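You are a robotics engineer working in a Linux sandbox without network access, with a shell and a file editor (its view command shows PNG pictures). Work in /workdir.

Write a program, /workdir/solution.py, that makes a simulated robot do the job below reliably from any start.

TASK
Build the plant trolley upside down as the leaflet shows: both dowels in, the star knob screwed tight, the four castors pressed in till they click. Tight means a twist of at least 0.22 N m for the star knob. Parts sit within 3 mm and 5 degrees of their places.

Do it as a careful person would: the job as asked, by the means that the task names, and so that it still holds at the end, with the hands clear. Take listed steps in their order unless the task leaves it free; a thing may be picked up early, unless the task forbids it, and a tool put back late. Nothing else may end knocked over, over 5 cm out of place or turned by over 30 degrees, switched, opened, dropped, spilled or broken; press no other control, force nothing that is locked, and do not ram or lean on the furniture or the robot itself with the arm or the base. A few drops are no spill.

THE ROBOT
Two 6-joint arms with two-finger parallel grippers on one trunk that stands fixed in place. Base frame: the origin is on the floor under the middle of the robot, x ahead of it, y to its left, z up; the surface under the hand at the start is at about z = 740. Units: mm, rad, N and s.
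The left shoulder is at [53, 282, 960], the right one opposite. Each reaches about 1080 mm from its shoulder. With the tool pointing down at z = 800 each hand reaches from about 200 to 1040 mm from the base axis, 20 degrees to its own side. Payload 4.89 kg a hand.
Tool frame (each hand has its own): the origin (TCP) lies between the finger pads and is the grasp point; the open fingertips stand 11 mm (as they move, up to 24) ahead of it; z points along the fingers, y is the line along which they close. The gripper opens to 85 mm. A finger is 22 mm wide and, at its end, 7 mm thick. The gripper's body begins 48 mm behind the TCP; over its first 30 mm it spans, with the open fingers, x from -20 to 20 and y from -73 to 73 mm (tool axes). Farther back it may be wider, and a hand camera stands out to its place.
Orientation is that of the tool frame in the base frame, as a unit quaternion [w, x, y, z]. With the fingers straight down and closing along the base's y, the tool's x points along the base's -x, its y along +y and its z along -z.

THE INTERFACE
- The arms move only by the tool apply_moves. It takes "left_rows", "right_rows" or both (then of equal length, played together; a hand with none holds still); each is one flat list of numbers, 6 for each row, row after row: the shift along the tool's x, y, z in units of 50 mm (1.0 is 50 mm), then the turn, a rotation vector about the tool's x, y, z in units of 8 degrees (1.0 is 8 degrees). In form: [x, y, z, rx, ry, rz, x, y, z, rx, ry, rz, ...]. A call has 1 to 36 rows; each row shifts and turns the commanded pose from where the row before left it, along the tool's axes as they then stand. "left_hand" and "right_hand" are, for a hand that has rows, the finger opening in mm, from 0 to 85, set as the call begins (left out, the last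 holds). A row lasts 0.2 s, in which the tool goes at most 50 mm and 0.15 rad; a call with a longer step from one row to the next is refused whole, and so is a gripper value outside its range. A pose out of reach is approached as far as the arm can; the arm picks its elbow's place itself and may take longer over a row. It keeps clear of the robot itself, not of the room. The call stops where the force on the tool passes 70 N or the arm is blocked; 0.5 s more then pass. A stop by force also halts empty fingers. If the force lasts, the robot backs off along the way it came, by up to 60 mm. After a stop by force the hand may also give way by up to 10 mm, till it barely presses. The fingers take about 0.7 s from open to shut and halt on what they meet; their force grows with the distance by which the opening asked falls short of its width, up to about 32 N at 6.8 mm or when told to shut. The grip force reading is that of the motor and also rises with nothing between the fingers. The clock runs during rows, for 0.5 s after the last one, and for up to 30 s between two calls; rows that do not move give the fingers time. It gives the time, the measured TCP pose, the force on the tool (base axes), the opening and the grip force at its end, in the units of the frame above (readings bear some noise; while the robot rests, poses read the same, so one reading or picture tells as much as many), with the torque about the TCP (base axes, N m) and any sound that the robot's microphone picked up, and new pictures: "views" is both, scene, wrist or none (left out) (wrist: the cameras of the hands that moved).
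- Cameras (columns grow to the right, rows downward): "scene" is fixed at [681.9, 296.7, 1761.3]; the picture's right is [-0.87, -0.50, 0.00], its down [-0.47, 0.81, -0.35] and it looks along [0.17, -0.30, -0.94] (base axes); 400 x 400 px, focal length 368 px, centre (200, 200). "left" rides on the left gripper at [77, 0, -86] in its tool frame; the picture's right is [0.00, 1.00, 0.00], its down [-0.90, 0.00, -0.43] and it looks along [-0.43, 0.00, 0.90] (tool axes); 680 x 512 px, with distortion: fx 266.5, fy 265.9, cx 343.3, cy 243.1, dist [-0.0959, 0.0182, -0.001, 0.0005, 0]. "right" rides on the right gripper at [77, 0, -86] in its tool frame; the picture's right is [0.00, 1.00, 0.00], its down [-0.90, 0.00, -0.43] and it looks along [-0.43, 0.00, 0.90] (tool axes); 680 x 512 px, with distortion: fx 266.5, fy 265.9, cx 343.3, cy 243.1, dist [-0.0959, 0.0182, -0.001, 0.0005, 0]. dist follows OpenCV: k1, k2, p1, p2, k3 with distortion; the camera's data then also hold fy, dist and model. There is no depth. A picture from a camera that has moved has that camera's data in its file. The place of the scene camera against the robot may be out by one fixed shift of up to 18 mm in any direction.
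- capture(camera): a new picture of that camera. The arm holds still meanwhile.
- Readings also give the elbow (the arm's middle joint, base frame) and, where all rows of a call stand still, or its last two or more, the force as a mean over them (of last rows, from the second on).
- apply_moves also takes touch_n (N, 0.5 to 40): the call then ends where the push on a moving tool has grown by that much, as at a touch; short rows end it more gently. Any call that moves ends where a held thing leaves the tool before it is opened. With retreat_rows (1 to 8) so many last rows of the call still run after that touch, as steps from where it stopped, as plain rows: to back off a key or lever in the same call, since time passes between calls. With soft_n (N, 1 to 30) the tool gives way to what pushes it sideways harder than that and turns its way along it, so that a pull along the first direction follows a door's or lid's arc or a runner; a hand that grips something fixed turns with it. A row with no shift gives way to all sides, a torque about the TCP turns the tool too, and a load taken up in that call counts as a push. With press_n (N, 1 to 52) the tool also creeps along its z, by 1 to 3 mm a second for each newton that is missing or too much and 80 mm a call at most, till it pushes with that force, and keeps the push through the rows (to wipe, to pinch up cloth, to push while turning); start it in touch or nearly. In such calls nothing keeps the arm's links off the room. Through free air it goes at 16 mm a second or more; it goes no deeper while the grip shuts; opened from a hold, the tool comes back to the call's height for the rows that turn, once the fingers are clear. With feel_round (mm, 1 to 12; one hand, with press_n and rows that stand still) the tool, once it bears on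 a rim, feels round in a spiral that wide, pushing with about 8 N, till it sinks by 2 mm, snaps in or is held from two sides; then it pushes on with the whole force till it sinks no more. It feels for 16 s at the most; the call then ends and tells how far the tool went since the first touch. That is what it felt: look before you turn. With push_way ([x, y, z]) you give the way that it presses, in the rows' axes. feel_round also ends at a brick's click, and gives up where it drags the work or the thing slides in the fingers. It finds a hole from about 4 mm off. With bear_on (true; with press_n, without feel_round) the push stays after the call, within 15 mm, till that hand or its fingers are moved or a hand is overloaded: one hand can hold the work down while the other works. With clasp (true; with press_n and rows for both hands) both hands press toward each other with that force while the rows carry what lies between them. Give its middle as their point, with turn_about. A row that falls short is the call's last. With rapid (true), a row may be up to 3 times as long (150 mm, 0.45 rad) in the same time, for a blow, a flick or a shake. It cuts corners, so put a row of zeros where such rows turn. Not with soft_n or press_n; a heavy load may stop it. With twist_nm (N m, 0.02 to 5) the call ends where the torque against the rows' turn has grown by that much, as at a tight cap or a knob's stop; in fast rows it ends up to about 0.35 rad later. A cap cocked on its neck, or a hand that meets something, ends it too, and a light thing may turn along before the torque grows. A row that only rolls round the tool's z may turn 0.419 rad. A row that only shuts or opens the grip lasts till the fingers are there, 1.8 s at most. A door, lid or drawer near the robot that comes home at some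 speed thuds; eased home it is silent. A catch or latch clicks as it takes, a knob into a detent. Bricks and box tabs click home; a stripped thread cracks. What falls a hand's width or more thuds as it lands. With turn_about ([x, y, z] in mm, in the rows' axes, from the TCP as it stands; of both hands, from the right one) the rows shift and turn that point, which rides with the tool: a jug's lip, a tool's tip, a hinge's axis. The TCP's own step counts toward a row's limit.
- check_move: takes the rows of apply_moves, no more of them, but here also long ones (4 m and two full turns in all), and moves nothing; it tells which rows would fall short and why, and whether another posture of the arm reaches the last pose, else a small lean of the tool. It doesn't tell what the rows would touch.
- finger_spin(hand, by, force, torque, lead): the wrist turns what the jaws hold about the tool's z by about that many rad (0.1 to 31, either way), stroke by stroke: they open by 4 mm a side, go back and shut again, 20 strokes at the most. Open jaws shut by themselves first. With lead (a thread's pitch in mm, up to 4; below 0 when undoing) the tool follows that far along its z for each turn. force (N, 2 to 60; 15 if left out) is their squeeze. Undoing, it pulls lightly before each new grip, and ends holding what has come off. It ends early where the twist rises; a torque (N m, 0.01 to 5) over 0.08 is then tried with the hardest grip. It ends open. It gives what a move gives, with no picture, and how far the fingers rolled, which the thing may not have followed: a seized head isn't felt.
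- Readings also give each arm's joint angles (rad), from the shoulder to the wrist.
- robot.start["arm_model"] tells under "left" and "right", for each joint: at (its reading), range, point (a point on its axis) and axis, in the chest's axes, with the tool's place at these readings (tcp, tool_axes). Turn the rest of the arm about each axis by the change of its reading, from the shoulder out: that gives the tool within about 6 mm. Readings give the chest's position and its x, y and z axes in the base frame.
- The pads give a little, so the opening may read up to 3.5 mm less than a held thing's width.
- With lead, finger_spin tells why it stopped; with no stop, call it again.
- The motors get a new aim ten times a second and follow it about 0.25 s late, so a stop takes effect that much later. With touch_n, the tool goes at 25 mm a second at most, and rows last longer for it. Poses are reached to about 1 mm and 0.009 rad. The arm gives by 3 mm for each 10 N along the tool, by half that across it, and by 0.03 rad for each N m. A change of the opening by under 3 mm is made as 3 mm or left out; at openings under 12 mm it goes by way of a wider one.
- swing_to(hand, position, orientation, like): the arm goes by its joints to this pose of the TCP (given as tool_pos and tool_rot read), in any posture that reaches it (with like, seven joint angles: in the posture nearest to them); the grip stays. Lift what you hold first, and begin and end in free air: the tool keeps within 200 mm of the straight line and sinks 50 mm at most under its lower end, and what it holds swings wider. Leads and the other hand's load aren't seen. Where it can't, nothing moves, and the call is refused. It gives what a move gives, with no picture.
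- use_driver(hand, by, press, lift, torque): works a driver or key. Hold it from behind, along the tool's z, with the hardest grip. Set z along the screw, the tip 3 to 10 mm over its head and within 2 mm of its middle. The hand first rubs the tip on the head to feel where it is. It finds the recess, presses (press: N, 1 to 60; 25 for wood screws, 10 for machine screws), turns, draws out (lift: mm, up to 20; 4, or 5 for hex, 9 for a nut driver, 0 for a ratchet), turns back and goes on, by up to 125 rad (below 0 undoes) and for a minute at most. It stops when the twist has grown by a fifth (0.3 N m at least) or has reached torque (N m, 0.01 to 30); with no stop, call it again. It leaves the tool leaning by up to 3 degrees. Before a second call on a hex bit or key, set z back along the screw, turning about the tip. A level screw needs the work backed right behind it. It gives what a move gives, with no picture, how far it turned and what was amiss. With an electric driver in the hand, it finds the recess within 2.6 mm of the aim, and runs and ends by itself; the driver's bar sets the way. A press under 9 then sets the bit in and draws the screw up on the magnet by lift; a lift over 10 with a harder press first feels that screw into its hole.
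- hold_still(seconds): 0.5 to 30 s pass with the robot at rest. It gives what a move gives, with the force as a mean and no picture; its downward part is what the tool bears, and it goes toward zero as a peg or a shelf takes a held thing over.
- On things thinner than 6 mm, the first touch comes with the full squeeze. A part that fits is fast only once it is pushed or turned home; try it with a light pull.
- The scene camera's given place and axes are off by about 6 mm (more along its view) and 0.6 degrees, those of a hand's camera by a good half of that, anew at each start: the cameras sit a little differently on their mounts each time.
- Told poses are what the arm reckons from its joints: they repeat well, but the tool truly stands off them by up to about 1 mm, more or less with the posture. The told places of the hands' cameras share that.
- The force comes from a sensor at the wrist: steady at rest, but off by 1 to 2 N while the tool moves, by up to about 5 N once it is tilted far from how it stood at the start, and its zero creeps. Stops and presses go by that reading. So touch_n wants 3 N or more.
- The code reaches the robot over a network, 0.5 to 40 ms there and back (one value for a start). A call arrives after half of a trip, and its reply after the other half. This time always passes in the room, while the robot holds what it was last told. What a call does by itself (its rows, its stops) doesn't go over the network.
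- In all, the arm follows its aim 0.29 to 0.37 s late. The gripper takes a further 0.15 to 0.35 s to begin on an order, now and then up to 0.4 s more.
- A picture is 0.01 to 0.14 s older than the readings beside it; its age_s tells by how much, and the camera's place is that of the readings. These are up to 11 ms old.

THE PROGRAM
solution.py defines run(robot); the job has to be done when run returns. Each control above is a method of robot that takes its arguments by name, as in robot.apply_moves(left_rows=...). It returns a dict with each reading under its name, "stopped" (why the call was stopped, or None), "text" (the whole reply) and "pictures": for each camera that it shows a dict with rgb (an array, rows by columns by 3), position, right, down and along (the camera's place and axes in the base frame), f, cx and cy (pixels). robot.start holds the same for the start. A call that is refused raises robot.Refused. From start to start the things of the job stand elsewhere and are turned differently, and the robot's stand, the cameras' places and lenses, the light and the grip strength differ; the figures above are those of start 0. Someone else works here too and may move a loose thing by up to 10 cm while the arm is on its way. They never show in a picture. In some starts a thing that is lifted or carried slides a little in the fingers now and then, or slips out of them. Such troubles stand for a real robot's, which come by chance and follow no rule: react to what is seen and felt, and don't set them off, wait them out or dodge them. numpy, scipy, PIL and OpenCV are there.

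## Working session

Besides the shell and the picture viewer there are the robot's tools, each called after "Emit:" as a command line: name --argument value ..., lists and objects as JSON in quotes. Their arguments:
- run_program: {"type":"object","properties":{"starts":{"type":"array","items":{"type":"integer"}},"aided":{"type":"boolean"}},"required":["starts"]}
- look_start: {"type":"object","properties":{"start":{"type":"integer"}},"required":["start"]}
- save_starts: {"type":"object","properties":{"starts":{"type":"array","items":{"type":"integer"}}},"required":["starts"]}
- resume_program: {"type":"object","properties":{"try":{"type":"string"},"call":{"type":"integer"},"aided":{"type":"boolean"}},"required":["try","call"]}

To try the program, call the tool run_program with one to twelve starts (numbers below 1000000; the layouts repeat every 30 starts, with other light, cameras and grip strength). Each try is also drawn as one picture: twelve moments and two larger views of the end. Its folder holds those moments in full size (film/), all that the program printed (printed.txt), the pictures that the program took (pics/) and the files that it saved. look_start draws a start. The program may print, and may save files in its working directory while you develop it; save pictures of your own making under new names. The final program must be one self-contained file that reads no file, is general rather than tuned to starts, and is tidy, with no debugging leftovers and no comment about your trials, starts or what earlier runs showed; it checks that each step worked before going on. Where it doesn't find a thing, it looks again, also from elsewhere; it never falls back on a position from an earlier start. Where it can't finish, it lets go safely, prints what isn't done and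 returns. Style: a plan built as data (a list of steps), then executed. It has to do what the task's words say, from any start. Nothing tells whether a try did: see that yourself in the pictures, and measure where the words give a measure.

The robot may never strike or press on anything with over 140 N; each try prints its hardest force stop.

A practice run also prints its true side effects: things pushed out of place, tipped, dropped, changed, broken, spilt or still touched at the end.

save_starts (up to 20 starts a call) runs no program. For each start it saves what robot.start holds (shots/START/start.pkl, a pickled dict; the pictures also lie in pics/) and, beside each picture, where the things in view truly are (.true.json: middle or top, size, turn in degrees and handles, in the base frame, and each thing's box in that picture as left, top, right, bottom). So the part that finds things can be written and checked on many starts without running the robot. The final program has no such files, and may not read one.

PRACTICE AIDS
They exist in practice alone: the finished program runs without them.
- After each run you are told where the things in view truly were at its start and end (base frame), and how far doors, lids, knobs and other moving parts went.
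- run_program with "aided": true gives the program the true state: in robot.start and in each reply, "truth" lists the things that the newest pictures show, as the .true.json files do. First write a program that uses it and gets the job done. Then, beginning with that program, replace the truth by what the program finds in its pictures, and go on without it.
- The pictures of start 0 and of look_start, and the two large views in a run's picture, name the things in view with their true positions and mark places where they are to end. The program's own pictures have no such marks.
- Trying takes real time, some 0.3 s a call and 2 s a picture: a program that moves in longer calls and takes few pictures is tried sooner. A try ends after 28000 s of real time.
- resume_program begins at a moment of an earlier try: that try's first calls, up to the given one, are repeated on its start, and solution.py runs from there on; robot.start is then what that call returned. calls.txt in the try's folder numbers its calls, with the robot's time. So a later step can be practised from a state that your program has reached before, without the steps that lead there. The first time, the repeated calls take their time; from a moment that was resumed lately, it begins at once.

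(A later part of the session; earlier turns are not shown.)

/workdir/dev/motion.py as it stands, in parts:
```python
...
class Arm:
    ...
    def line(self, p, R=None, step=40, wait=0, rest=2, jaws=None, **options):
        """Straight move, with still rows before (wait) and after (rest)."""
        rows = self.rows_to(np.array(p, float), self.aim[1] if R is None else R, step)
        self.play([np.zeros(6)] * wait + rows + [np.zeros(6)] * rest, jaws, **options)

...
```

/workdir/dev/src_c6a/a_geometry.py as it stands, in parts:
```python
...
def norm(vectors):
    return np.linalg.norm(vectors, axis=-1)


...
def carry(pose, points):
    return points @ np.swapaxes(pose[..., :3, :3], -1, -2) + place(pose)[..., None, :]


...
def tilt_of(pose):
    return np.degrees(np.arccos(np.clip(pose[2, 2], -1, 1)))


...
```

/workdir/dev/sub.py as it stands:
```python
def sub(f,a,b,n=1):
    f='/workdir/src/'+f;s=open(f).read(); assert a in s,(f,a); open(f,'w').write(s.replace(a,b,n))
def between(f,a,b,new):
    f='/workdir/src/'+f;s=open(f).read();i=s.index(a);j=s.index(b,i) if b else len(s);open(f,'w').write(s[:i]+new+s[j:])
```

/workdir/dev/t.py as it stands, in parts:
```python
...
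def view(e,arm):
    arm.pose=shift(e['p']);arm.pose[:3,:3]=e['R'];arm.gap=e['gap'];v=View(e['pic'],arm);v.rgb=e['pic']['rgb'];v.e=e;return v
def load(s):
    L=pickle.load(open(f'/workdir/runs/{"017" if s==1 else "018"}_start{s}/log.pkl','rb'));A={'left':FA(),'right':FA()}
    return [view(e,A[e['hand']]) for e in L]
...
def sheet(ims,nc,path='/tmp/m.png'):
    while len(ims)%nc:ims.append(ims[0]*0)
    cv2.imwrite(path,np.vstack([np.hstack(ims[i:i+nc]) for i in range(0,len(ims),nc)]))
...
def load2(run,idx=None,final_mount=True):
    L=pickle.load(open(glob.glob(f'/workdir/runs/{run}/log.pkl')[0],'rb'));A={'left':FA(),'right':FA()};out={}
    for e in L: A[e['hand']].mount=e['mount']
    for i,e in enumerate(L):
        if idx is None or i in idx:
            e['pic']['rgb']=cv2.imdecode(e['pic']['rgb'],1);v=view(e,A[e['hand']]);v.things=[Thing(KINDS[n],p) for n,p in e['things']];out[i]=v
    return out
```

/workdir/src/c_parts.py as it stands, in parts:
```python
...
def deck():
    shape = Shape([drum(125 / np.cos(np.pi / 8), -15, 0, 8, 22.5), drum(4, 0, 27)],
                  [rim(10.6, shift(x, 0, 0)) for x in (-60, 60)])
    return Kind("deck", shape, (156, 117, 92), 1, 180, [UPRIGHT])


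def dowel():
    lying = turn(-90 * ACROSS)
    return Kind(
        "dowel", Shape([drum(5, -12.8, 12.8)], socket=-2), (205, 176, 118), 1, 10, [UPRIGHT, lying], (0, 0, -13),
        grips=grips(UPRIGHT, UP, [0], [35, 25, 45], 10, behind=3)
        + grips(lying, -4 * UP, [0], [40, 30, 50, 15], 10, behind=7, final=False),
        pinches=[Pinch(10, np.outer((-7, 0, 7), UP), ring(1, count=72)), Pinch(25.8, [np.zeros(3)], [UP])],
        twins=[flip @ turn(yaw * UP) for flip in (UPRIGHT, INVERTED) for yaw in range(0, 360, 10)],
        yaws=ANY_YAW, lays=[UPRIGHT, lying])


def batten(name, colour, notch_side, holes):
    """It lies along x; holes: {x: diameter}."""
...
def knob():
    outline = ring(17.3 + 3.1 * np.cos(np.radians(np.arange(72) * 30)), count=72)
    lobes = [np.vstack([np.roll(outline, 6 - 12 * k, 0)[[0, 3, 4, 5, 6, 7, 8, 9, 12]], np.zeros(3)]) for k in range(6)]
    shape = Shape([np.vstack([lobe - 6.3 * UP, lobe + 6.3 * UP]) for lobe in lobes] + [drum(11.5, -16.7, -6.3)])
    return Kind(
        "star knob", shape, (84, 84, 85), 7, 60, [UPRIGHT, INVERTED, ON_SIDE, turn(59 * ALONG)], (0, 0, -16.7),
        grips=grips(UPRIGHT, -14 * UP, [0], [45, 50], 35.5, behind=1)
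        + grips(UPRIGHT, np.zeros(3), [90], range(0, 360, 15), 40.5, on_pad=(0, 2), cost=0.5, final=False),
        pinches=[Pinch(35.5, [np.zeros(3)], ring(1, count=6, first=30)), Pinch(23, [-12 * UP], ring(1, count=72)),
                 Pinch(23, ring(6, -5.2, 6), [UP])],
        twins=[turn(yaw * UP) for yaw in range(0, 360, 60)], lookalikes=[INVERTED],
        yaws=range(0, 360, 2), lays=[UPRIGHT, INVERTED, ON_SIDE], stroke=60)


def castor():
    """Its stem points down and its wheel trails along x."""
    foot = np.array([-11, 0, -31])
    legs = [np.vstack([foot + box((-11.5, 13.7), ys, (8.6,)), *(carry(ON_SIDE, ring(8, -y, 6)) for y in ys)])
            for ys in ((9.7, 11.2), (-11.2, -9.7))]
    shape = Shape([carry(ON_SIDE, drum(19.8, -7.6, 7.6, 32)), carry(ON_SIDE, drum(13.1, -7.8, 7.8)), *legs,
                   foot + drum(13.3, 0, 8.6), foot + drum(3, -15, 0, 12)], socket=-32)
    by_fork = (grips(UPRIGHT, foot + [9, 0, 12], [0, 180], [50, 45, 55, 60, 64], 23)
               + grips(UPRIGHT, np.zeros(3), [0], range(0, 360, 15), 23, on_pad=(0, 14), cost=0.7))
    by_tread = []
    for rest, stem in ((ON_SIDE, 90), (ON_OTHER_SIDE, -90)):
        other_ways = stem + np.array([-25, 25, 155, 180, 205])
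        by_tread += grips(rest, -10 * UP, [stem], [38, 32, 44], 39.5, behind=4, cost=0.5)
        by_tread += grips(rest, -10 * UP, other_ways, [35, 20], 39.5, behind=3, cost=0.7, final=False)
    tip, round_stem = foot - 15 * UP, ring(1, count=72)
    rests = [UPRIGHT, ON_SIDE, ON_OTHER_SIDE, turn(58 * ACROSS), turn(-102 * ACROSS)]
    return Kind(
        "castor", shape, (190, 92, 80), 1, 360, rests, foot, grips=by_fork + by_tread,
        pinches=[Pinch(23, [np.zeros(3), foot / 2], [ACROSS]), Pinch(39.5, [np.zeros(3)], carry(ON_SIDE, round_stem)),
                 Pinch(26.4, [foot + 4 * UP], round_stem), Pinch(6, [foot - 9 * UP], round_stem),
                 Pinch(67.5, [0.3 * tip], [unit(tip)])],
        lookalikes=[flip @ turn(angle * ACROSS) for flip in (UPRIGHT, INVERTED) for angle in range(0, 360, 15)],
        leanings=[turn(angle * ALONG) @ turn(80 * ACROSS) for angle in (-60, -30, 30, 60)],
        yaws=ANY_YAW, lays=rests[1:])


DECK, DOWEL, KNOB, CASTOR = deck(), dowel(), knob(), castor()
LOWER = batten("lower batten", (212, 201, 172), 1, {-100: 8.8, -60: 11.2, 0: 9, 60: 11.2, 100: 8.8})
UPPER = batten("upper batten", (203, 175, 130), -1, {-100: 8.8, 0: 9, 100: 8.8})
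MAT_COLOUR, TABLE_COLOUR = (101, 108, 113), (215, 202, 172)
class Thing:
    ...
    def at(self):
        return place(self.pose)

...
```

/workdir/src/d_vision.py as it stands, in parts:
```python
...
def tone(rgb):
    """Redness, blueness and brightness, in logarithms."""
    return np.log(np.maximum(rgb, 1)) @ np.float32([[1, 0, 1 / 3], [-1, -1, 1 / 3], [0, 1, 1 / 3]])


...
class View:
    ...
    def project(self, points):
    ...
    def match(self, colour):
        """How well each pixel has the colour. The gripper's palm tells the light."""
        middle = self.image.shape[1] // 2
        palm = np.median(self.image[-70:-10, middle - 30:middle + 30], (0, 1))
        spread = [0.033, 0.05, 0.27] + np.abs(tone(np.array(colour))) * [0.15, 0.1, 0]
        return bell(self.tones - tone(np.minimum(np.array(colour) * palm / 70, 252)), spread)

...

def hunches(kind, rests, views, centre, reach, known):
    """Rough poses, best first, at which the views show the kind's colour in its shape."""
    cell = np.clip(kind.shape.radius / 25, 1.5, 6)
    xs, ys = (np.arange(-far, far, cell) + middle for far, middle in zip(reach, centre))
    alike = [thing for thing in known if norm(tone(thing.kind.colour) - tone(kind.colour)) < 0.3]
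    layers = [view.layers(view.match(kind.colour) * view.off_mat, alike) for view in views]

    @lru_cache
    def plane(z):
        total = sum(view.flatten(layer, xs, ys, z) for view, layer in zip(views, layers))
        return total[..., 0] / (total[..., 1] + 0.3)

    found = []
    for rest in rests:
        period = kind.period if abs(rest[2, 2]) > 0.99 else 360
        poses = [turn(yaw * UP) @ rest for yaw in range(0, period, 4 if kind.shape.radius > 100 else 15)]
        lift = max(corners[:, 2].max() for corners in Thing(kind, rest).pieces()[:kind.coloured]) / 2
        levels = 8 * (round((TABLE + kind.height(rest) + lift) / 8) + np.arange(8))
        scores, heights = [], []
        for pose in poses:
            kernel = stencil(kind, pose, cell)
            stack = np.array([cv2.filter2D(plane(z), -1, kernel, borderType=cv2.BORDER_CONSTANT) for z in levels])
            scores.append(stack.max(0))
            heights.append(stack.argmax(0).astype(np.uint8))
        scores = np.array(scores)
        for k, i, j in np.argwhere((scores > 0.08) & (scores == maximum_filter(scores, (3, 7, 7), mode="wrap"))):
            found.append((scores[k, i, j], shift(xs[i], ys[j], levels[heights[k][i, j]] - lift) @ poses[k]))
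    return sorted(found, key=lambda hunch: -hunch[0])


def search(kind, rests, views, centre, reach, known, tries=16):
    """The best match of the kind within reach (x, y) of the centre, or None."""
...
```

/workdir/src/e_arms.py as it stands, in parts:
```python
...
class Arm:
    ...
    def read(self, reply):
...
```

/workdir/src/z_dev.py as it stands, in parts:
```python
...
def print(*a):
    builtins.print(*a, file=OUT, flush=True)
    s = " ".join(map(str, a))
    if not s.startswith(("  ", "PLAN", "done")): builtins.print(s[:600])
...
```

View /tmp/m.png

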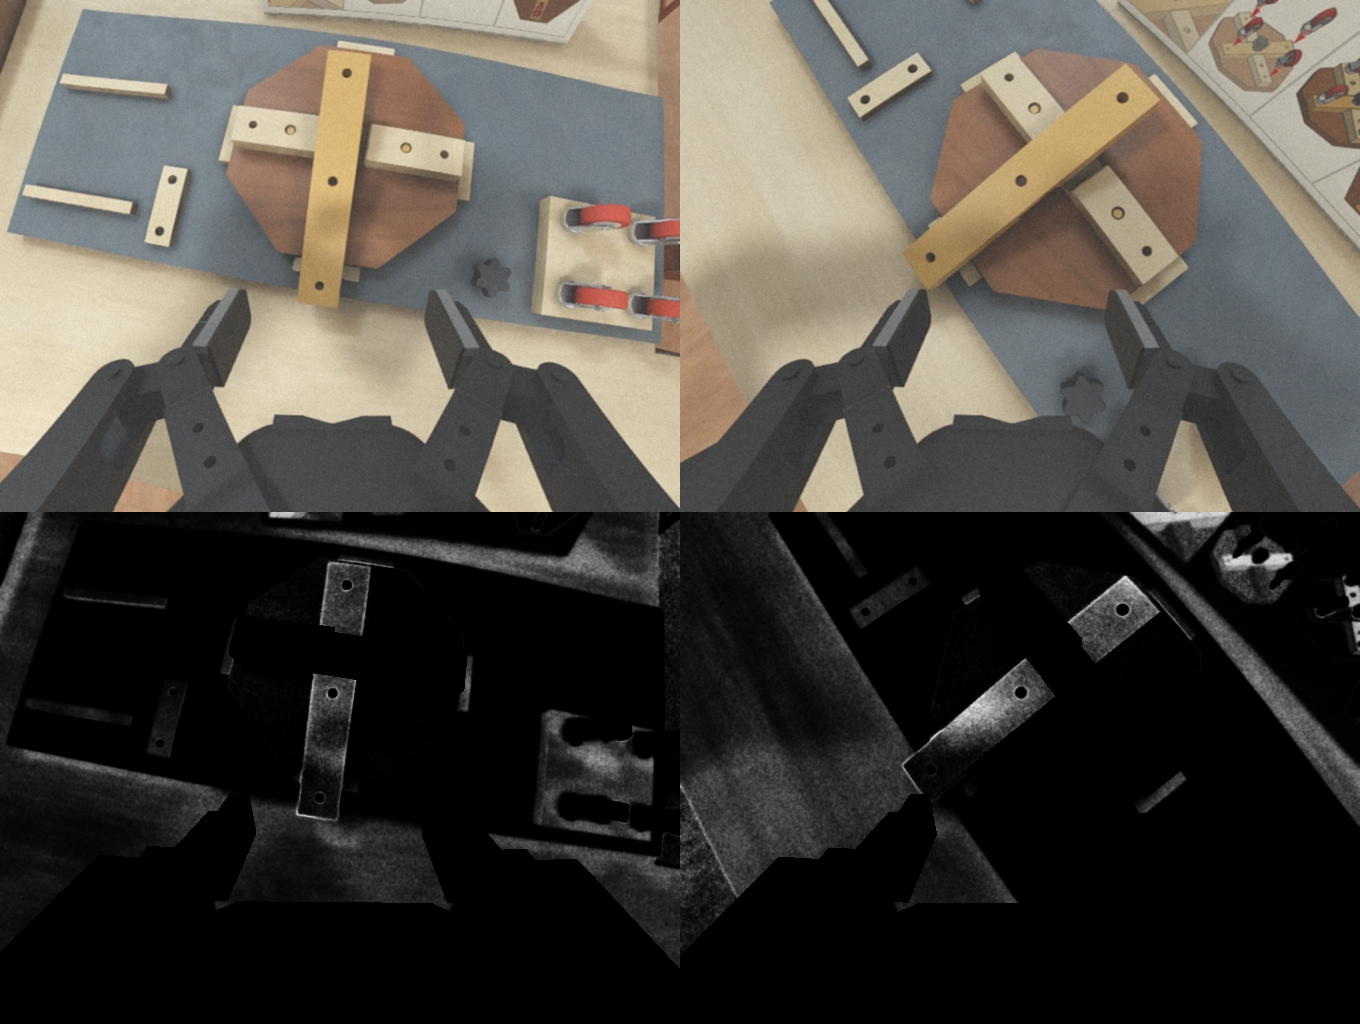

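```bash
cd /workdir && ls runs | tail -50 | tr '\n' ' '; cat src/z_dev.py; cat > dev/e22.py <<'EOF'
exec(open('/workdir/dev/t.py').read())
import os
def face(v,t,pts):
    px=v.project(carry(t.pose,np.array(pts,float)))
    ok=(px[:,0]>5)&(px[:,0]<675)&(px[:,1]>5)&(px[:,1]<270)
    if ok.sum()<3: return None
    c=np.median(v.image[px[ok,1].astype(int),px[ok,0].astype(int)],0)
    palm=np.median(v.image[-70:-10,310:370],(0,1))
    return c/palm*70,palm
pts=[(x,y,9) for x in (-112,-85,-75,-45,-30,30,45,75,85,112) for y in (-12,0,12)]
for run in sorted(os.listdir('runs')):
    if run[:3] not in('031','032','034','035') or not os.path.exists(f'runs/{run}/log.pkl'): continue
    V=load2(run,range(0,22))
    out={UPPER:[],LOWER:[]}
    for i,v in V.items():
        for t in v.things:
            if t.kind in out and t.at[1]>250 and abs(t.at[2]-774)<3:
                r=face(v,t,pts)
                if r: out[t.kind].append(r[0]);palm=r[1]
    print(run,palm,*[(np.median(o,0),tone(np.median(o,0))-tone(np.array(k.colour))) for k,o in out.items() if o])
EOF
python dev/e22.py
```

```text
027_start17 027_start21 027_start22 027_start23 028_start18 028_start20 028_start24 028_start25 029_start24 029_start26 029_start27 029_start28 029_start29 029_start30 030_start20 030_start24 030_start28 030_start30 031_start124 031_start155 031_start186 031_start31 031_start62 031_start93 032_start10006 032_start1027 032_start11027 032_start12018 032_start2018 032_start3009 032_start4000 032_start5021 032_start6012 032_start7003 032_start8024 032_start9015 033_start13 033_start14 033_start15 033_start4000 033_start62 033_start9015 034_start19 034_start4000 035_start1 035_start2 035_start3 035_start5 035_start6 035_start7 

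# ================= development only
import pickle, time, traceback
np.set_printoptions(precision=1, suppress=True, linewidth=220)
LOG, TRUTH, CALLS = [], [], [0]
NAMES = {"deck": "trolley deck", "dowel": "locating dowel", "castor": "stem castor"}
TRUE_CENTRE = {"deck": (0, 0, 6), "star knob": (0, 0, -5.2), "castor": (-2.25, 0, -13.1)}
DROPS = {}      # {kind name: number of practice drops}
SEED = None
STOP_AFTER = None
import builtins, random
OUT = open("dev.txt", "w")
def print(*a):
    builtins.print(*a, file=OUT, flush=True)
    s = " ".join(map(str, a))
    if not s.startswith(("  ", "PLAN", "done")): builtins.print(s[:600])
def six(M): return np.r_[place(M), turn_of(M)]
def true_off(thing):
    c = carry(thing.pose, np.array([TRUE_CENTRE.get(thing.kind.name, (0, 0, 0))], float))[0]
    s = f"{thing.kind.name} at {thing.at} yaw {bearing(thing.pose[:3,0]):.1f} tilt {tilt_of(thing.pose):.1f} sup {thing.support:.2f}"
    t = [x for x in TRUTH if x["name"] == NAMES.get(thing.kind.name, thing.kind.name)]
    if not t: return s
    x = min(t, key=lambda x: norm(np.array(x["centre"]) - c))
    d = c - x["centre"]
    return s + f" | err {d} true yaw {x['yaw']} tilt {x['tilt']}" + (" <<<<" if norm(d) > 2.5 else "")
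class Spy:
    def __init__(s, r): s.r = r; s.start = r.start; s.Refused = r.Refused
    def __getattr__(s, n):
        def f(**k):
            o = getattr(s.r, n)(**k); CALLS[0] += 1; s.last = o
            if n == "capture":
                t = o.get("truth"); TRUTH[:] = (t["things"] if isinstance(t, dict) else t) or []
            return o
        return f
def say(arm, tag):
    print(f"  [{CALLS[0]} {arm.robot.last['clock']:.0f}s] {arm.side[0]} {tag} p{place(arm.pose)} e{place(arm.pose)-place(arm.aim)} er{turn_of(arm.pose@inverse(arm.aim))} F{arm.force} {"T"+str(arm.torque.round(2).tolist()) if VERBOSE[0] else ""} gap {arm.gap} spare {arm.posture(arm.pose)[1]:.0f} roll {arm.posture(arm.pose)[2]:.0f}", (arm.stopped or "").split("): ")[-1][:50 if "touch" in tag else 90], arm.heard)
def hook(owner, name, before=None, after=None):
    old = getattr(owner, name) if owner else globals()[name]
    def new(*a, **k):
        if before: before(*a, **k)
        r = old(*a, **k)
        if after: after(r, *a, **k)
        return r
    setattr(owner, name, new) if owner else globals().__setitem__(name, new)
def logged(view, arm):
    pic = arm.robot.last["pictures"][arm.side]
    LOG.append(dict(hand=arm.side, pic={**pic, "rgb": cv2.imencode(".png", pic["rgb"])[1]}, p=place(arm.pose), R=arm.pose[:3, :3], gap=arm.gap, truth=list(TRUTH), mount=arm.mount, call=CALLS[0],
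                    things=[(t.kind.name, t.pose) for t in CELL[0].things], load=arm.load and (arm.load.kind.name, arm.hold)))
CELL = []
hook(Cell, "__init__", after=lambda r, c, *a: CELL.append(c))
hook(Arm, "look", after=logged)
def surveyed(r, c, *a):
    for a in c.arms: print("  mount", a.side, six(a.mount).round(2).tolist())
    for t in c.things: print("  found", t.kind.name, t.at, round(bearing(t.pose[:3, 0]), 1), round(tilt_of(t.pose), 1), round(t.support, 2))
    print("  missing", [k.name for k, _ in c.missing], "views", len(LOG), "cpu", round(time.process_time()))
    if STOP_AFTER == "survey": raise KeyboardInterrupt
hook(Cell, "survey", after=surveyed)
def chosen(t, *a):
    if not t: return
    g = t.grip; f = lambda T: f"az {bearing(T[:3,2]):.0f} lean {180-tilt_of(T):.0f} cam {T[2,0]:.1f} spare {t.arm.posture(T)[1]:.0f} roll {t.arm.posture(T)[2]:.0f}"
    print(f"PLAN {t.thing.kind.name} {t.thing.at} {t.arm.side} cost {t.cost:.2f} w {g.width} play {g.play} gc {g.cost:.1f} askew {norm(turn_of(inverse(g.tool)@g.approach)):.0f} | {f(t.start@g.approach)} -> {place(t.end)} {f(t.end@g.tool)}", "" if t.final else "LAY DOWN")
hook(None, "best_transfer", after=chosen)
hook(None, "mistaken", after=lambda r, t, *a: r and CELL and t in CELL[0].things and print(f"  v{len(LOG)-1} MISTAKEN ->", true_off(t)))
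_locate = locate
def locate(thing, views, others):
    _locate(thing, views, others)
    if CELL and thing in CELL[0].things: print(f"  v{len(LOG)-1} located", true_off(thing))
hook(Cell, "check_hold", before=lambda c, a, v: setattr(a, "h0", a.hold), after=lambda r, c, a, v: print(f"  v{len(LOG)-1} hold d{six(a.hold@inverse(a.h0))}", true_off(a.load)))
WORK=[0]
hook(Cell,"offer",before=lambda c,a,s,w,seat:WORK.__setitem__(0,w))
_refine = refine
def refine(thing, views, slack, others):
    p = thing.pose; _refine(thing, views, slack, others)
    if CELL and thing in CELL[0].fitted and (len(views)==1 and thing is WORK[0] or thing.support<.6): print(f"  v{len(LOG)-1} work d{thing.at-place(p)}", true_off(thing))
_move = Arm.move
RNG = random.Random()
CHANCE = 1.0
def move(arm, *g, **k):
    if arm.load and not hasattr(arm.load, "fell"): arm.load.fell = RNG.random() > CHANCE
    if arm.load and DROPS.get(arm.load.kind.name, 0) > 0 and not getattr(arm.load, "fell", 0) and "touch_n" not in k and (k.get("step") == 8 and k.get("rest") == 0 and RNG.random() < 0.35 or len(g) > 4):
        DROPS[arm.load.kind.name] -= 1; arm.load.fell = 1
        n = RNG.randrange(2, len(g) - 1) if len(g) > 4 else 1
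        _move(arm, *g[:n], **{**k, "rest": 0})
        thing = arm.load; arm.load = None
        _move(arm, *g[n:n + 2], jaws=min(85, arm.gap + 30), rest=3)
        thing.pose = arm.pose @ arm.hold; arm.dropped.append(thing)
        raise Trouble(f"PRACTICE DROP of the {thing.kind.name} near {thing.at}")
    try: _move(arm, *g, **k)
    finally:
        quiet = "twist_nm" in k and not arm.stopped or (k.get("jaws") and k.get("wait") == 5) or (k.get("touch_n") == 8 and not arm.stopped)
        if not quiet and (arm.stopped or k.get("jaws") == 0 or "touch_n" in k or "press_n" in k or k.get("step") == 4 or arm.heard or norm(place(arm.pose) - place(arm.aim)) > 2 and k.get("rest") != 0 or (VERBOSE[0] and len(g) == 1)):
            say(arm, " ".join(f"{a}={b}" for a, b in k.items() if a in ("jaws", "touch_n", "press_n", "twist_nm")))
            if "snap" not in arm.heard: arm.heard = ""
Arm.move = move
VERBOSE = [0]
_screw = Cell.screw_tight
def screw(c, a, h):
    VERBOSE[0] = 1
    try: _screw(c, a, h)
    finally: VERBOSE[0] = 0
PLAN[3].fasten = screw
hook(Cell, "confirm", before=lambda c, a, *r: setattr(a, "heard", ""))
_run = run
def run(robot):
    seed = SEED or int(time.time() * 1000) % 100000; RNG.seed(seed); print("  seed", seed)
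    try: _run(Spy(robot))
    except KeyboardInterrupt: pass
    except Exception: print(traceback.format_exc())
    finally:
        print("calls", CALLS[0], "views", len(LOG), "cpu", round(time.process_time()))
        pickle.dump(LOG, open("log.pkl", "wb"))
031_start124 [73.   75.11 75.01] (array([223.88, 202.76, 163.03], dtype=float32), array([-0.05,  0.08,  0.16])) (array([225.75, 215.23, 189.73], dtype=float32), array([-0.01,  0.03,  0.08]))
031_start155 [77.33 72.19 69.02] (array([219.13, 211.32, 184.08], dtype=float32), array([-0.11,  0.16,  0.2 ])) (array([218.69, 216.77, 199.03], dtype=float32), array([-0.04,  0.07,  0.08]))
031_start186 [69.85 67.41 65.06] (array([229.3 , 206.49, 165.86], dtype=float32), array([-0.04,  0.08,  0.18])) (array([232.06, 220.73, 195.18], dtype=float32), array([-0.  ,  0.03,  0.1 ]))
031_start31 [74.89 72.53 68.43] (array([234.27, 213.13, 161.26], dtype=float32), array([-0.05,  0.02,  0.19])) (array([234.53, 224.9 , 190.57], dtype=float32), array([-0.01, -0.01,  0.11]))
031_start62 [70.31 72.04 73.12] (array([244.28, 219.67, 178.32], dtype=float32), array([-0.04,  0.09,  0.24])) (array([241.65, 230.91, 203.91], dtype=float32), array([-0.01,  0.03,  0.15]))
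031_start93 [83.22 80.57 79.05] (array([203.36, 202.76, 160.13], dtype=float32), array([-0.15,  0.06,  0.12])) (array([203.02, 209.73, 189.18], dtype=float32), array([-0.09,  0.05,  0.03]))
032_start10006 [63.1  62.85 61.68] (array([218.87, 188.32, 138.05], dtype=float32), array([ 0.  , -0.01,  0.07])) (array([220.04, 205.19, 169.36], dtype=float32), array([ 0.02, -0.04,  0.01]))
032_start1027 [72.78 71.34 69.9 ] (array([223.53, 198.57, 153.7 ], dtype=float32), array([-0.03,  0.04,  0.13])) (array([223.65, 210.79, 178.63], dtype=float32), array([ 0.01, -0.01,  0.05]))
032_start11027 [64.81 63.7  62.9 ] (array([237.48, 211.65, 166.07], dtype=float32), array([-0.03,  0.05,  0.2 ])) (array([237.06, 225.17, 196.71], dtype=float32), array([-0.  ,  0.02,  0.12]))
032_start12018 [68.61 66.25 63.22] (array([233.61, 214.  , 174.23], dtype=float32), array([-0.06,  0.09,  0.21])) (array([237.59, 229.5 , 204.35], dtype=float32), array([-0.02,  0.04,  0.14]))
032_start2018 [65.9  63.58 62.01] (array([230.78, 213.31, 172.83], dtype=float32), array([-0.07,  0.09,  0.2 ])) (array([229.9, 224. , 198.4], dtype=float32), array([-0.03,  0.03,  0.11]))
032_start3009 [55.48 54.66 53.1 ] (array([255.75, 231.81, 192.11], dtype=float32), array([-0.05,  0.11,  0.3 ])) (array([253.26, 243.34, 219.58], dtype=float32), array([-0.01,  0.05,  0.2 ]))
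032_start4000 [58.7  59.46 58.22] (array([241.91, 211.24, 150.69], dtype=float32), array([-0.01, -0.04,  0.17])) (array([243.4 , 231.72, 197.78], dtype=float32), array([-0.  , -0.  ,  0.14]))
032_start5021 [80.55 80.07 80.02] (array([220.49, 193.53, 150.33], dtype=float32), array([-0.02,  0.04,  0.11])) (array([218.5 , 206.22, 177.85], dtype=float32), array([0.  , 0.01, 0.03]))
032_start6012 [76.27 71.93 68.36] (array([216.72, 198.23, 159.28], dtype=float32), array([-0.06,  0.08,  0.13])) (array([217.13, 209.88, 185.37], dtype=float32), array([-0.02,  0.03,  0.05]))
032_start7003 [68.77 66.44 63.88] (array([229.75, 211.35, 173.08], dtype=float32), array([-0.06,  0.1 ,  0.2 ])) (array([230.19, 222.04, 197.38], dtype=float32), array([-0.02,  0.04,  0.11]))
032_start8024 [70.06 69.43 69.05] (array([220.09, 197.11, 157.2 ], dtype=float32), array([-0.04,  0.07,  0.13])) (array([221.52, 210.39, 184.15], dtype=float32), array([-0.  ,  0.02,  0.05]))
032_start9015 [68.78 68.62 66.52] (array([241.26, 220.1 , 178.35], dtype=float32), array([-0.06,  0.09,  0.24])) (array([244.89, 235.86, 210.21], dtype=float32), array([-0.02,  0.04,  0.17]))
034_start19 [63.07 63.18 63.58] (array([233.55, 208.02, 162.25], dtype=float32), array([-0.03,  0.05,  0.18])) (array([233.49, 222.  , 191.94], dtype=float32), array([-0.  ,  0.01,  0.1 ]))
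034_start4000 [65.01 64.78 62.86] (array([241.04, 210.71, 150.93], dtype=float32), array([-0.01, -0.04,  0.17])) (array([241.69, 232.57, 199.82], dtype=float32), array([-0.01,  0.  ,  0.14]))
035_start1 [71.11 72.49 72.52] (array([244.69, 222.72, 184.  ], dtype=float32), array([-0.05,  0.11,  0.26])) (array([240.48, 231.6 , 210.71], dtype=float32), array([-0.02,  0.06,  0.16]))
035_start2 [66.92 67.92 67.7 ] (array([263.9 , 238.1 , 184.59], dtype=float32), array([-0.05,  0.04,  0.31])) (array([253.18, 242.4 , 211.41], dtype=float32), array([-0.01,  0.02,  0.19]))
035_start3 [73.62 69.28 68.04] (array([232.39, 215.09, 169.93], dtype=float32), array([-0.07,  0.06,  0.2 ])) (array([232.22, 228.48, 198.83], dtype=float32), array([-0.04,  0.02,  0.12]))
035_start5 [78.46 76.68 72.78] (array([221.79, 196.31, 146.89], dtype=float32), array([-0.03,  0.01,  0.11])) (array([222.24, 209.2 , 174.15], dtype=float32), array([ 0.01, -0.03,  0.03]))
035_start6 [73.99 70.63 67.64] (array([231.74, 200.16, 149.55], dtype=float32), array([-0.  ,  0.01,  0.14])) (array([233.93, 220.92, 185.35], dtype=float32), array([ 0.  , -0.02,  0.09]))
035_start7 [67.12 67.07 67.  ] (array([209.85, 189.58, 147.77], dtype=float32), array([-0.05,  0.05,  0.08])) (array([211.07, 203.65, 176.84], dtype=float32), array([-0.02,  0.01,  0.01]))
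```

```bash
cd /workdir && cat > dev/e22.py <<'EOF'
exec(open('/workdir/dev/t.py').read())
import os
def face(v,t,pts):
    px=v.project(carry(t.pose,np.array(pts,float)))
    ok=(px[:,0]>5)&(px[:,0]<675)&(px[:,1]>5)&(px[:,1]<270)
    if ok.sum()<6: return None
    c=np.median(v.image[px[ok,1].astype(int),px[ok,0].astype(int)],0)
    palm=np.median(v.image[-70:-10,310:370],(0,1))
    return c/palm*70,c
pts=[(x,y,9) for x in (-112,-85,-75,-45,-30,30,45,75,85,112) for y in (-12,0,12)]
rows={UPPER:[],LOWER:[]}
for run in sorted(os.listdir('runs')):
    if run[:3] not in('031','032','034','035') or not os.path.exists(f'runs/{run}/log.pkl'): continue
    V=load2(run)
    for i,v in V.items():
        for t in v.things:
            if t.kind in rows and tilt_of(t.pose)<3 and not (v.e['load'] and v.e['load'][0]==t.kind.name):
                r=face(v,t,pts)
                if r: rows[t.kind].append(np.r_[tone(r[0])-tone(np.array(t.kind.colour)),r[1],t.at[1]>250,run=='034_start19'])
import matplotlib; matplotlib.use('Agg'); import matplotlib.pyplot as plt
f,ax=plt.subplots(2,3,figsize=(15,9))
for k,a in zip(rows,ax):
    R=np.array(rows[k]);c=np.where(R[:,7],'g',np.where(R[:,6],'r','b'))
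    a[0].scatter(R[:,0],R[:,1],c=c,s=6);a[0].set_xlim(-.2,.2);a[0].set_ylim(-.3,.3);a[0].grid()
    a[1].scatter(R[:,2],R[:,1],c=c,s=6);a[1].set_xlim(-.5,.5);a[1].set_ylim(-.3,.3);a[1].grid()
    a[2].scatter(R[:,3],R[:,1],c=c,s=6);a[2].set_ylim(-.3,.3);a[2].grid()
plt.savefig('/tmp/m.png',dpi=70)
EOF
rm -f /tmp/m.png; python dev/e22.py
```

```text
Traceback (most recent call last):
  File "/workdir/dev/e22.py", line 20, in <module>
    import matplotlib; matplotlib.use('Agg'); import matplotlib.pyplot as plt
    ^^^^^^^^^^^^^^^^^
ModuleNotFoundError: No module named 'matplotlib'
```

View /tmp/m.png

```text
The path /tmp/m.png does not exist. Please provide a valid path.
```

```bash
cd /workdir && python - <<'EOF'
s=open('dev/e22.py').read()
s=s[:s.index('import matplotlib')]+'''
pickle.dump({k.name:np.array(r) for k,r in rows.items()},open('/tmp/col.pkl','wb'))
ims=[]
for k in rows:
    R=np.array(rows[k])
    for (a,sa,oa),(b,sb) in (((0,1000,0),(1,700)),((2,400,0),(1,700)),((3,2,170),(1,700))):
        im=np.full((440,440,3),255,np.uint8)
        for g in range(-3,4): cv2.line(im,(0,220+70*g),(440,220+70*g),(200,200,200) if g else (0,0,0))
        for g in range(-2,3): cv2.line(im,(220+100*g,0),(220+100*g,440),(200,200,200) if g else (0,0,0))
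        for r in R: cv2.circle(im,(int(220+(r[a]-oa)*sa),int(220-r[b]*sb)),2,(0,160,0) if r[7] else (0,0,255) if r[6] else (255,0,0),-1)
        ims.append(im)
sheet(ims,3)
'''
open('dev/e22.py','w').write(s)
EOF
python dev/e22.py
```

```text
(no output)
```

View /tmp/m.png

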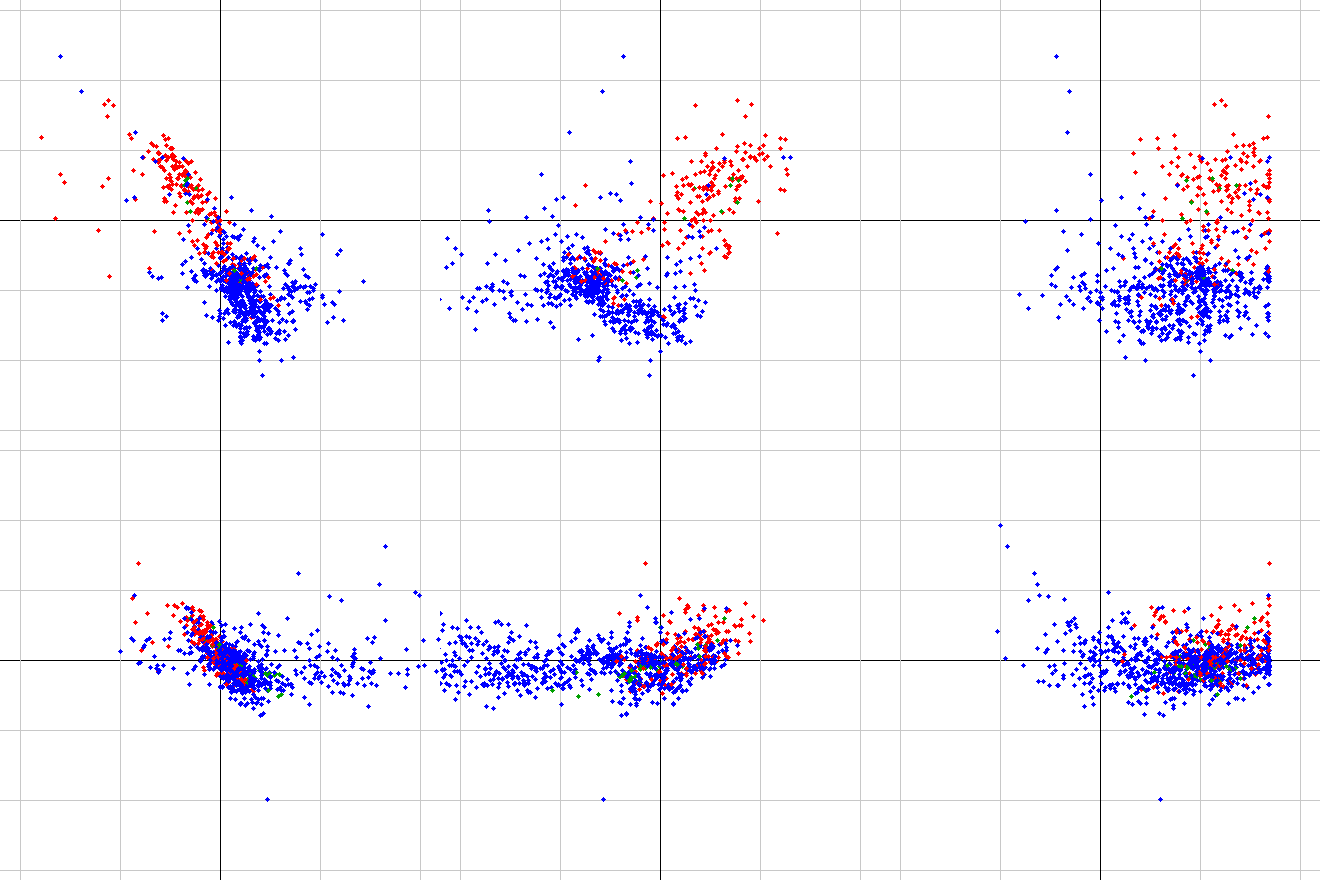

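```bash
cd /workdir && cp -r src /tmp/src_ctx7 && grep -n "colour" src/*.py | grep -v "^src/f_floor" | cut -c1-170; grep -h "found .* batten\|located .* batten" runs/03[0-5]*/dev.txt | python -c "
import sys,re,numpy as np
a=[];b=[]
for l in sys.stdin:
    if 'found' in l: a.append(float(l.split()[-1]))
    else: b.append((float(re.search(r'sup ([\d.]+)',l).group(1)),'<<<<' in l))
print(np.sort(a)[:25],len(a)); print(sorted(b)[:40],len(b))
"
python - <<'EOF'
import pickle,numpy as np
R=pickle.load(open('/tmp/col.pkl','rb'))['upper batten']
M=np.float32([[1, 0, 1 / 3], [-1, -1, 1 / 3], [0, 1, 1 / 3]])
t0=np.log([203,175,130])@M
for sel in (R[:,1]<-0.05,R[:,1]>0): print(np.exp((np.median(R[sel,:3],0)+t0)@np.linalg.inv(M)),sel.sum())
EOF
```

```text
src/c_parts.py:44:    """A kind of part. Its origin is the middle of its coloured pieces, and z is up once it is fitted."""
src/c_parts.py:47:    colour: tuple       # as seen where the gripper's palm reads 70
src/c_parts.py:48:    coloured: int       # so many of the shape's first pieces have that colour
src/c_parts.py:95:def batten(name, colour, notch_side, holes):
src/c_parts.py:111:        name, Shape(pieces, rims), colour, 3, 180, [UPRIGHT, INVERTED, ON_SIDE, ON_OTHER_SIDE], (0, 0, -9),
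src/d_vision.py:87:    def match(self, colour):
src/d_vision.py:88:        """How well each pixel has the colour. The gripper's palm tells the light."""
src/d_vision.py:91:        spread = [0.033, 0.05, 0.27] + np.abs(tone(np.array(colour))) * [0.15, 0.1, 0]
src/d_vision.py:92:        return bell(self.tones - tone(np.minimum(np.array(colour) * palm / 70, 252)), spread)
src/d_vision.py:242:    """A filter that answers 1 where the kind's colour lies as this pose shows it from above, with none around."""
src/d_vision.py:246:        paint(inside, corners[:, 1::-1] / cell + half, index < kind.coloured)
src/d_vision.py:252:    """Rough poses, best first, at which the views show the kind's colour in its shape."""
src/d_vision.py:255:    alike = [thing for thing in known if norm(tone(thing.kind.colour) - tone(kind.colour)) < 0.3]
src/d_vision.py:256:    layers = [view.layers(view.match(kind.colour) * view.off_mat, alike) for view in views]
src/d_vision.py:267:        lift = max(corners[:, 2].max() for corners in Thing(kind, rest).pieces()[:kind.coloured]) / 2
[183.95122952 154.56505629 103.75097047] 605
[220.87329499 198.23846485 155.65347331] 157Traceback (most recent call last):
  File "<string>", line 5, in <module>
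    if 'found' in l: a.append(float(l.split()[-1]))
                              ~~~~~^^^^^^^^^^^^^^^
ValueError: could not convert string to float: 'castors'
```

```bash
cd /workdir && grep -h "^  found .* batten\|located .* batten" runs/03[0-5]*/dev.txt | python -c "
import sys,re,numpy as np
a=[];b=[]
for l in sys.stdin:
    if 'found' in l: a.append(float(l.split()[-1]))
    else: b.append((float(re.search(r'sup ([\d.]+)',l).group(1)),'<<<<' in l))
print(np.sort(a)[:25],len(a)); print(sorted(b)[:40],len(b))
"
python - <<'EOF'
from dev.sub import *
sub("c_parts.py","    colour: tuple       # as seen where the gripper's palm reads 70\n    coloured: int       # so many of the shape's first pieces have that colour","    colours: list       # as seen where the gripper's palm reads 70; a sheen may give it a second, paler one\n    coloured: int       # so many of the shape's first pieces look so")
sub("c_parts.py","def batten(name, colour, notch_side","def batten(name, colours, notch_side")
sub("c_parts.py","rims), colour, 3,","rims), colours, 3,")
for c in ("(156, 117, 92)","(205, 176, 118)","(84, 84, 85)","(190, 92, 80)","(212, 201, 172)"): sub("c_parts.py",c,f"[{c}]")
sub("c_parts.py","(203, 175, 130)","[(192, 162, 108), (210, 184, 140)]")
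between("d_vision.py","def hunches(","    @lru_cache",'''def hunches(kind, colour, rests, views, centre, reach, known):
    """Rough poses, best first, at which the views show the colour in the kind's shape."""
    cell = np.clip(kind.shape.radius / 25, 1.5, 6)
    xs, ys = (np.arange(-far, far, cell) + middle for far, middle in zip(reach, centre))
    alike = [thing for thing in known if norm(tone(thing.kind.colours) - tone(colour)).min() < 0.3]
    layers = [view.layers(view.match(colour) * view.off_mat, alike) for view in views]

''')
EOF
grep -n "def hunches" -A12 src/d_vision.py; cat dev/sub.py
```

```text
[0.55 0.72 0.78 0.78 0.78 0.79 0.81 0.81 0.82 0.82 0.83 0.83 0.83 0.84
 0.84 0.84 0.84 0.84 0.84 0.84 0.85 0.85 0.85 0.86 0.86] 80
[(0.07, True), (0.27, True), (0.3, True), (0.31, True), (0.32, True), (0.36, True), (0.43, True), (0.64, False), (0.82, False), (0.83, False), (0.83, False), (0.83, False), (0.83, False), (0.83, False), (0.84, False), (0.85, False), (0.85, False), (0.85, False), (0.85, False), (0.85, False), (0.85, False), (0.85, False), (0.85, False), (0.86, False), (0.86, False), (0.86, False), (0.86, False), (0.86, False), (0.86, False), (0.86, False), (0.86, False), (0.86, False), (0.86, False), (0.86, False), (0.86, False), (0.86, False), (0.86, False), (0.87, False), (0.87, False), (0.87, False)] 185
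251:def hunches(kind, colour, rests, views, centre, reach, known):
252-    """Rough poses, best first, at which the views show the colour in the kind's shape."""
253-    cell = np.clip(kind.shape.radius / 25, 1.5, 6)
254-    xs, ys = (np.arange(-far, far, cell) + middle for far, middle in zip(reach, centre))
255-    alike = [thing for thing in known if norm(tone(thing.kind.colours) - tone(colour)).min() < 0.3]
256-    layers = [view.layers(view.match(colour) * view.off_mat, alike) for view in views]
257-
258-    @lru_cache
259-    def plane(z):
260-        total = sum(view.flatten(layer, xs, ys, z) for view, layer in zip(views, layers))
261-        return total[..., 0] / (total[..., 1] + 0.3)
262-
263-    found = []
def sub(f,a,b,n=1):
    f='/workdir/src/'+f;s=open(f).read(); assert a in s,(f,a); open(f,'w').write(s.replace(a,b,n))
def between(f,a,b,new):
    f='/workdir/src/'+f;s=open(f).read();i=s.index(a);j=s.index(b,i) if b else len(s);open(f,'w').write(s[:i]+new+s[j:])
```

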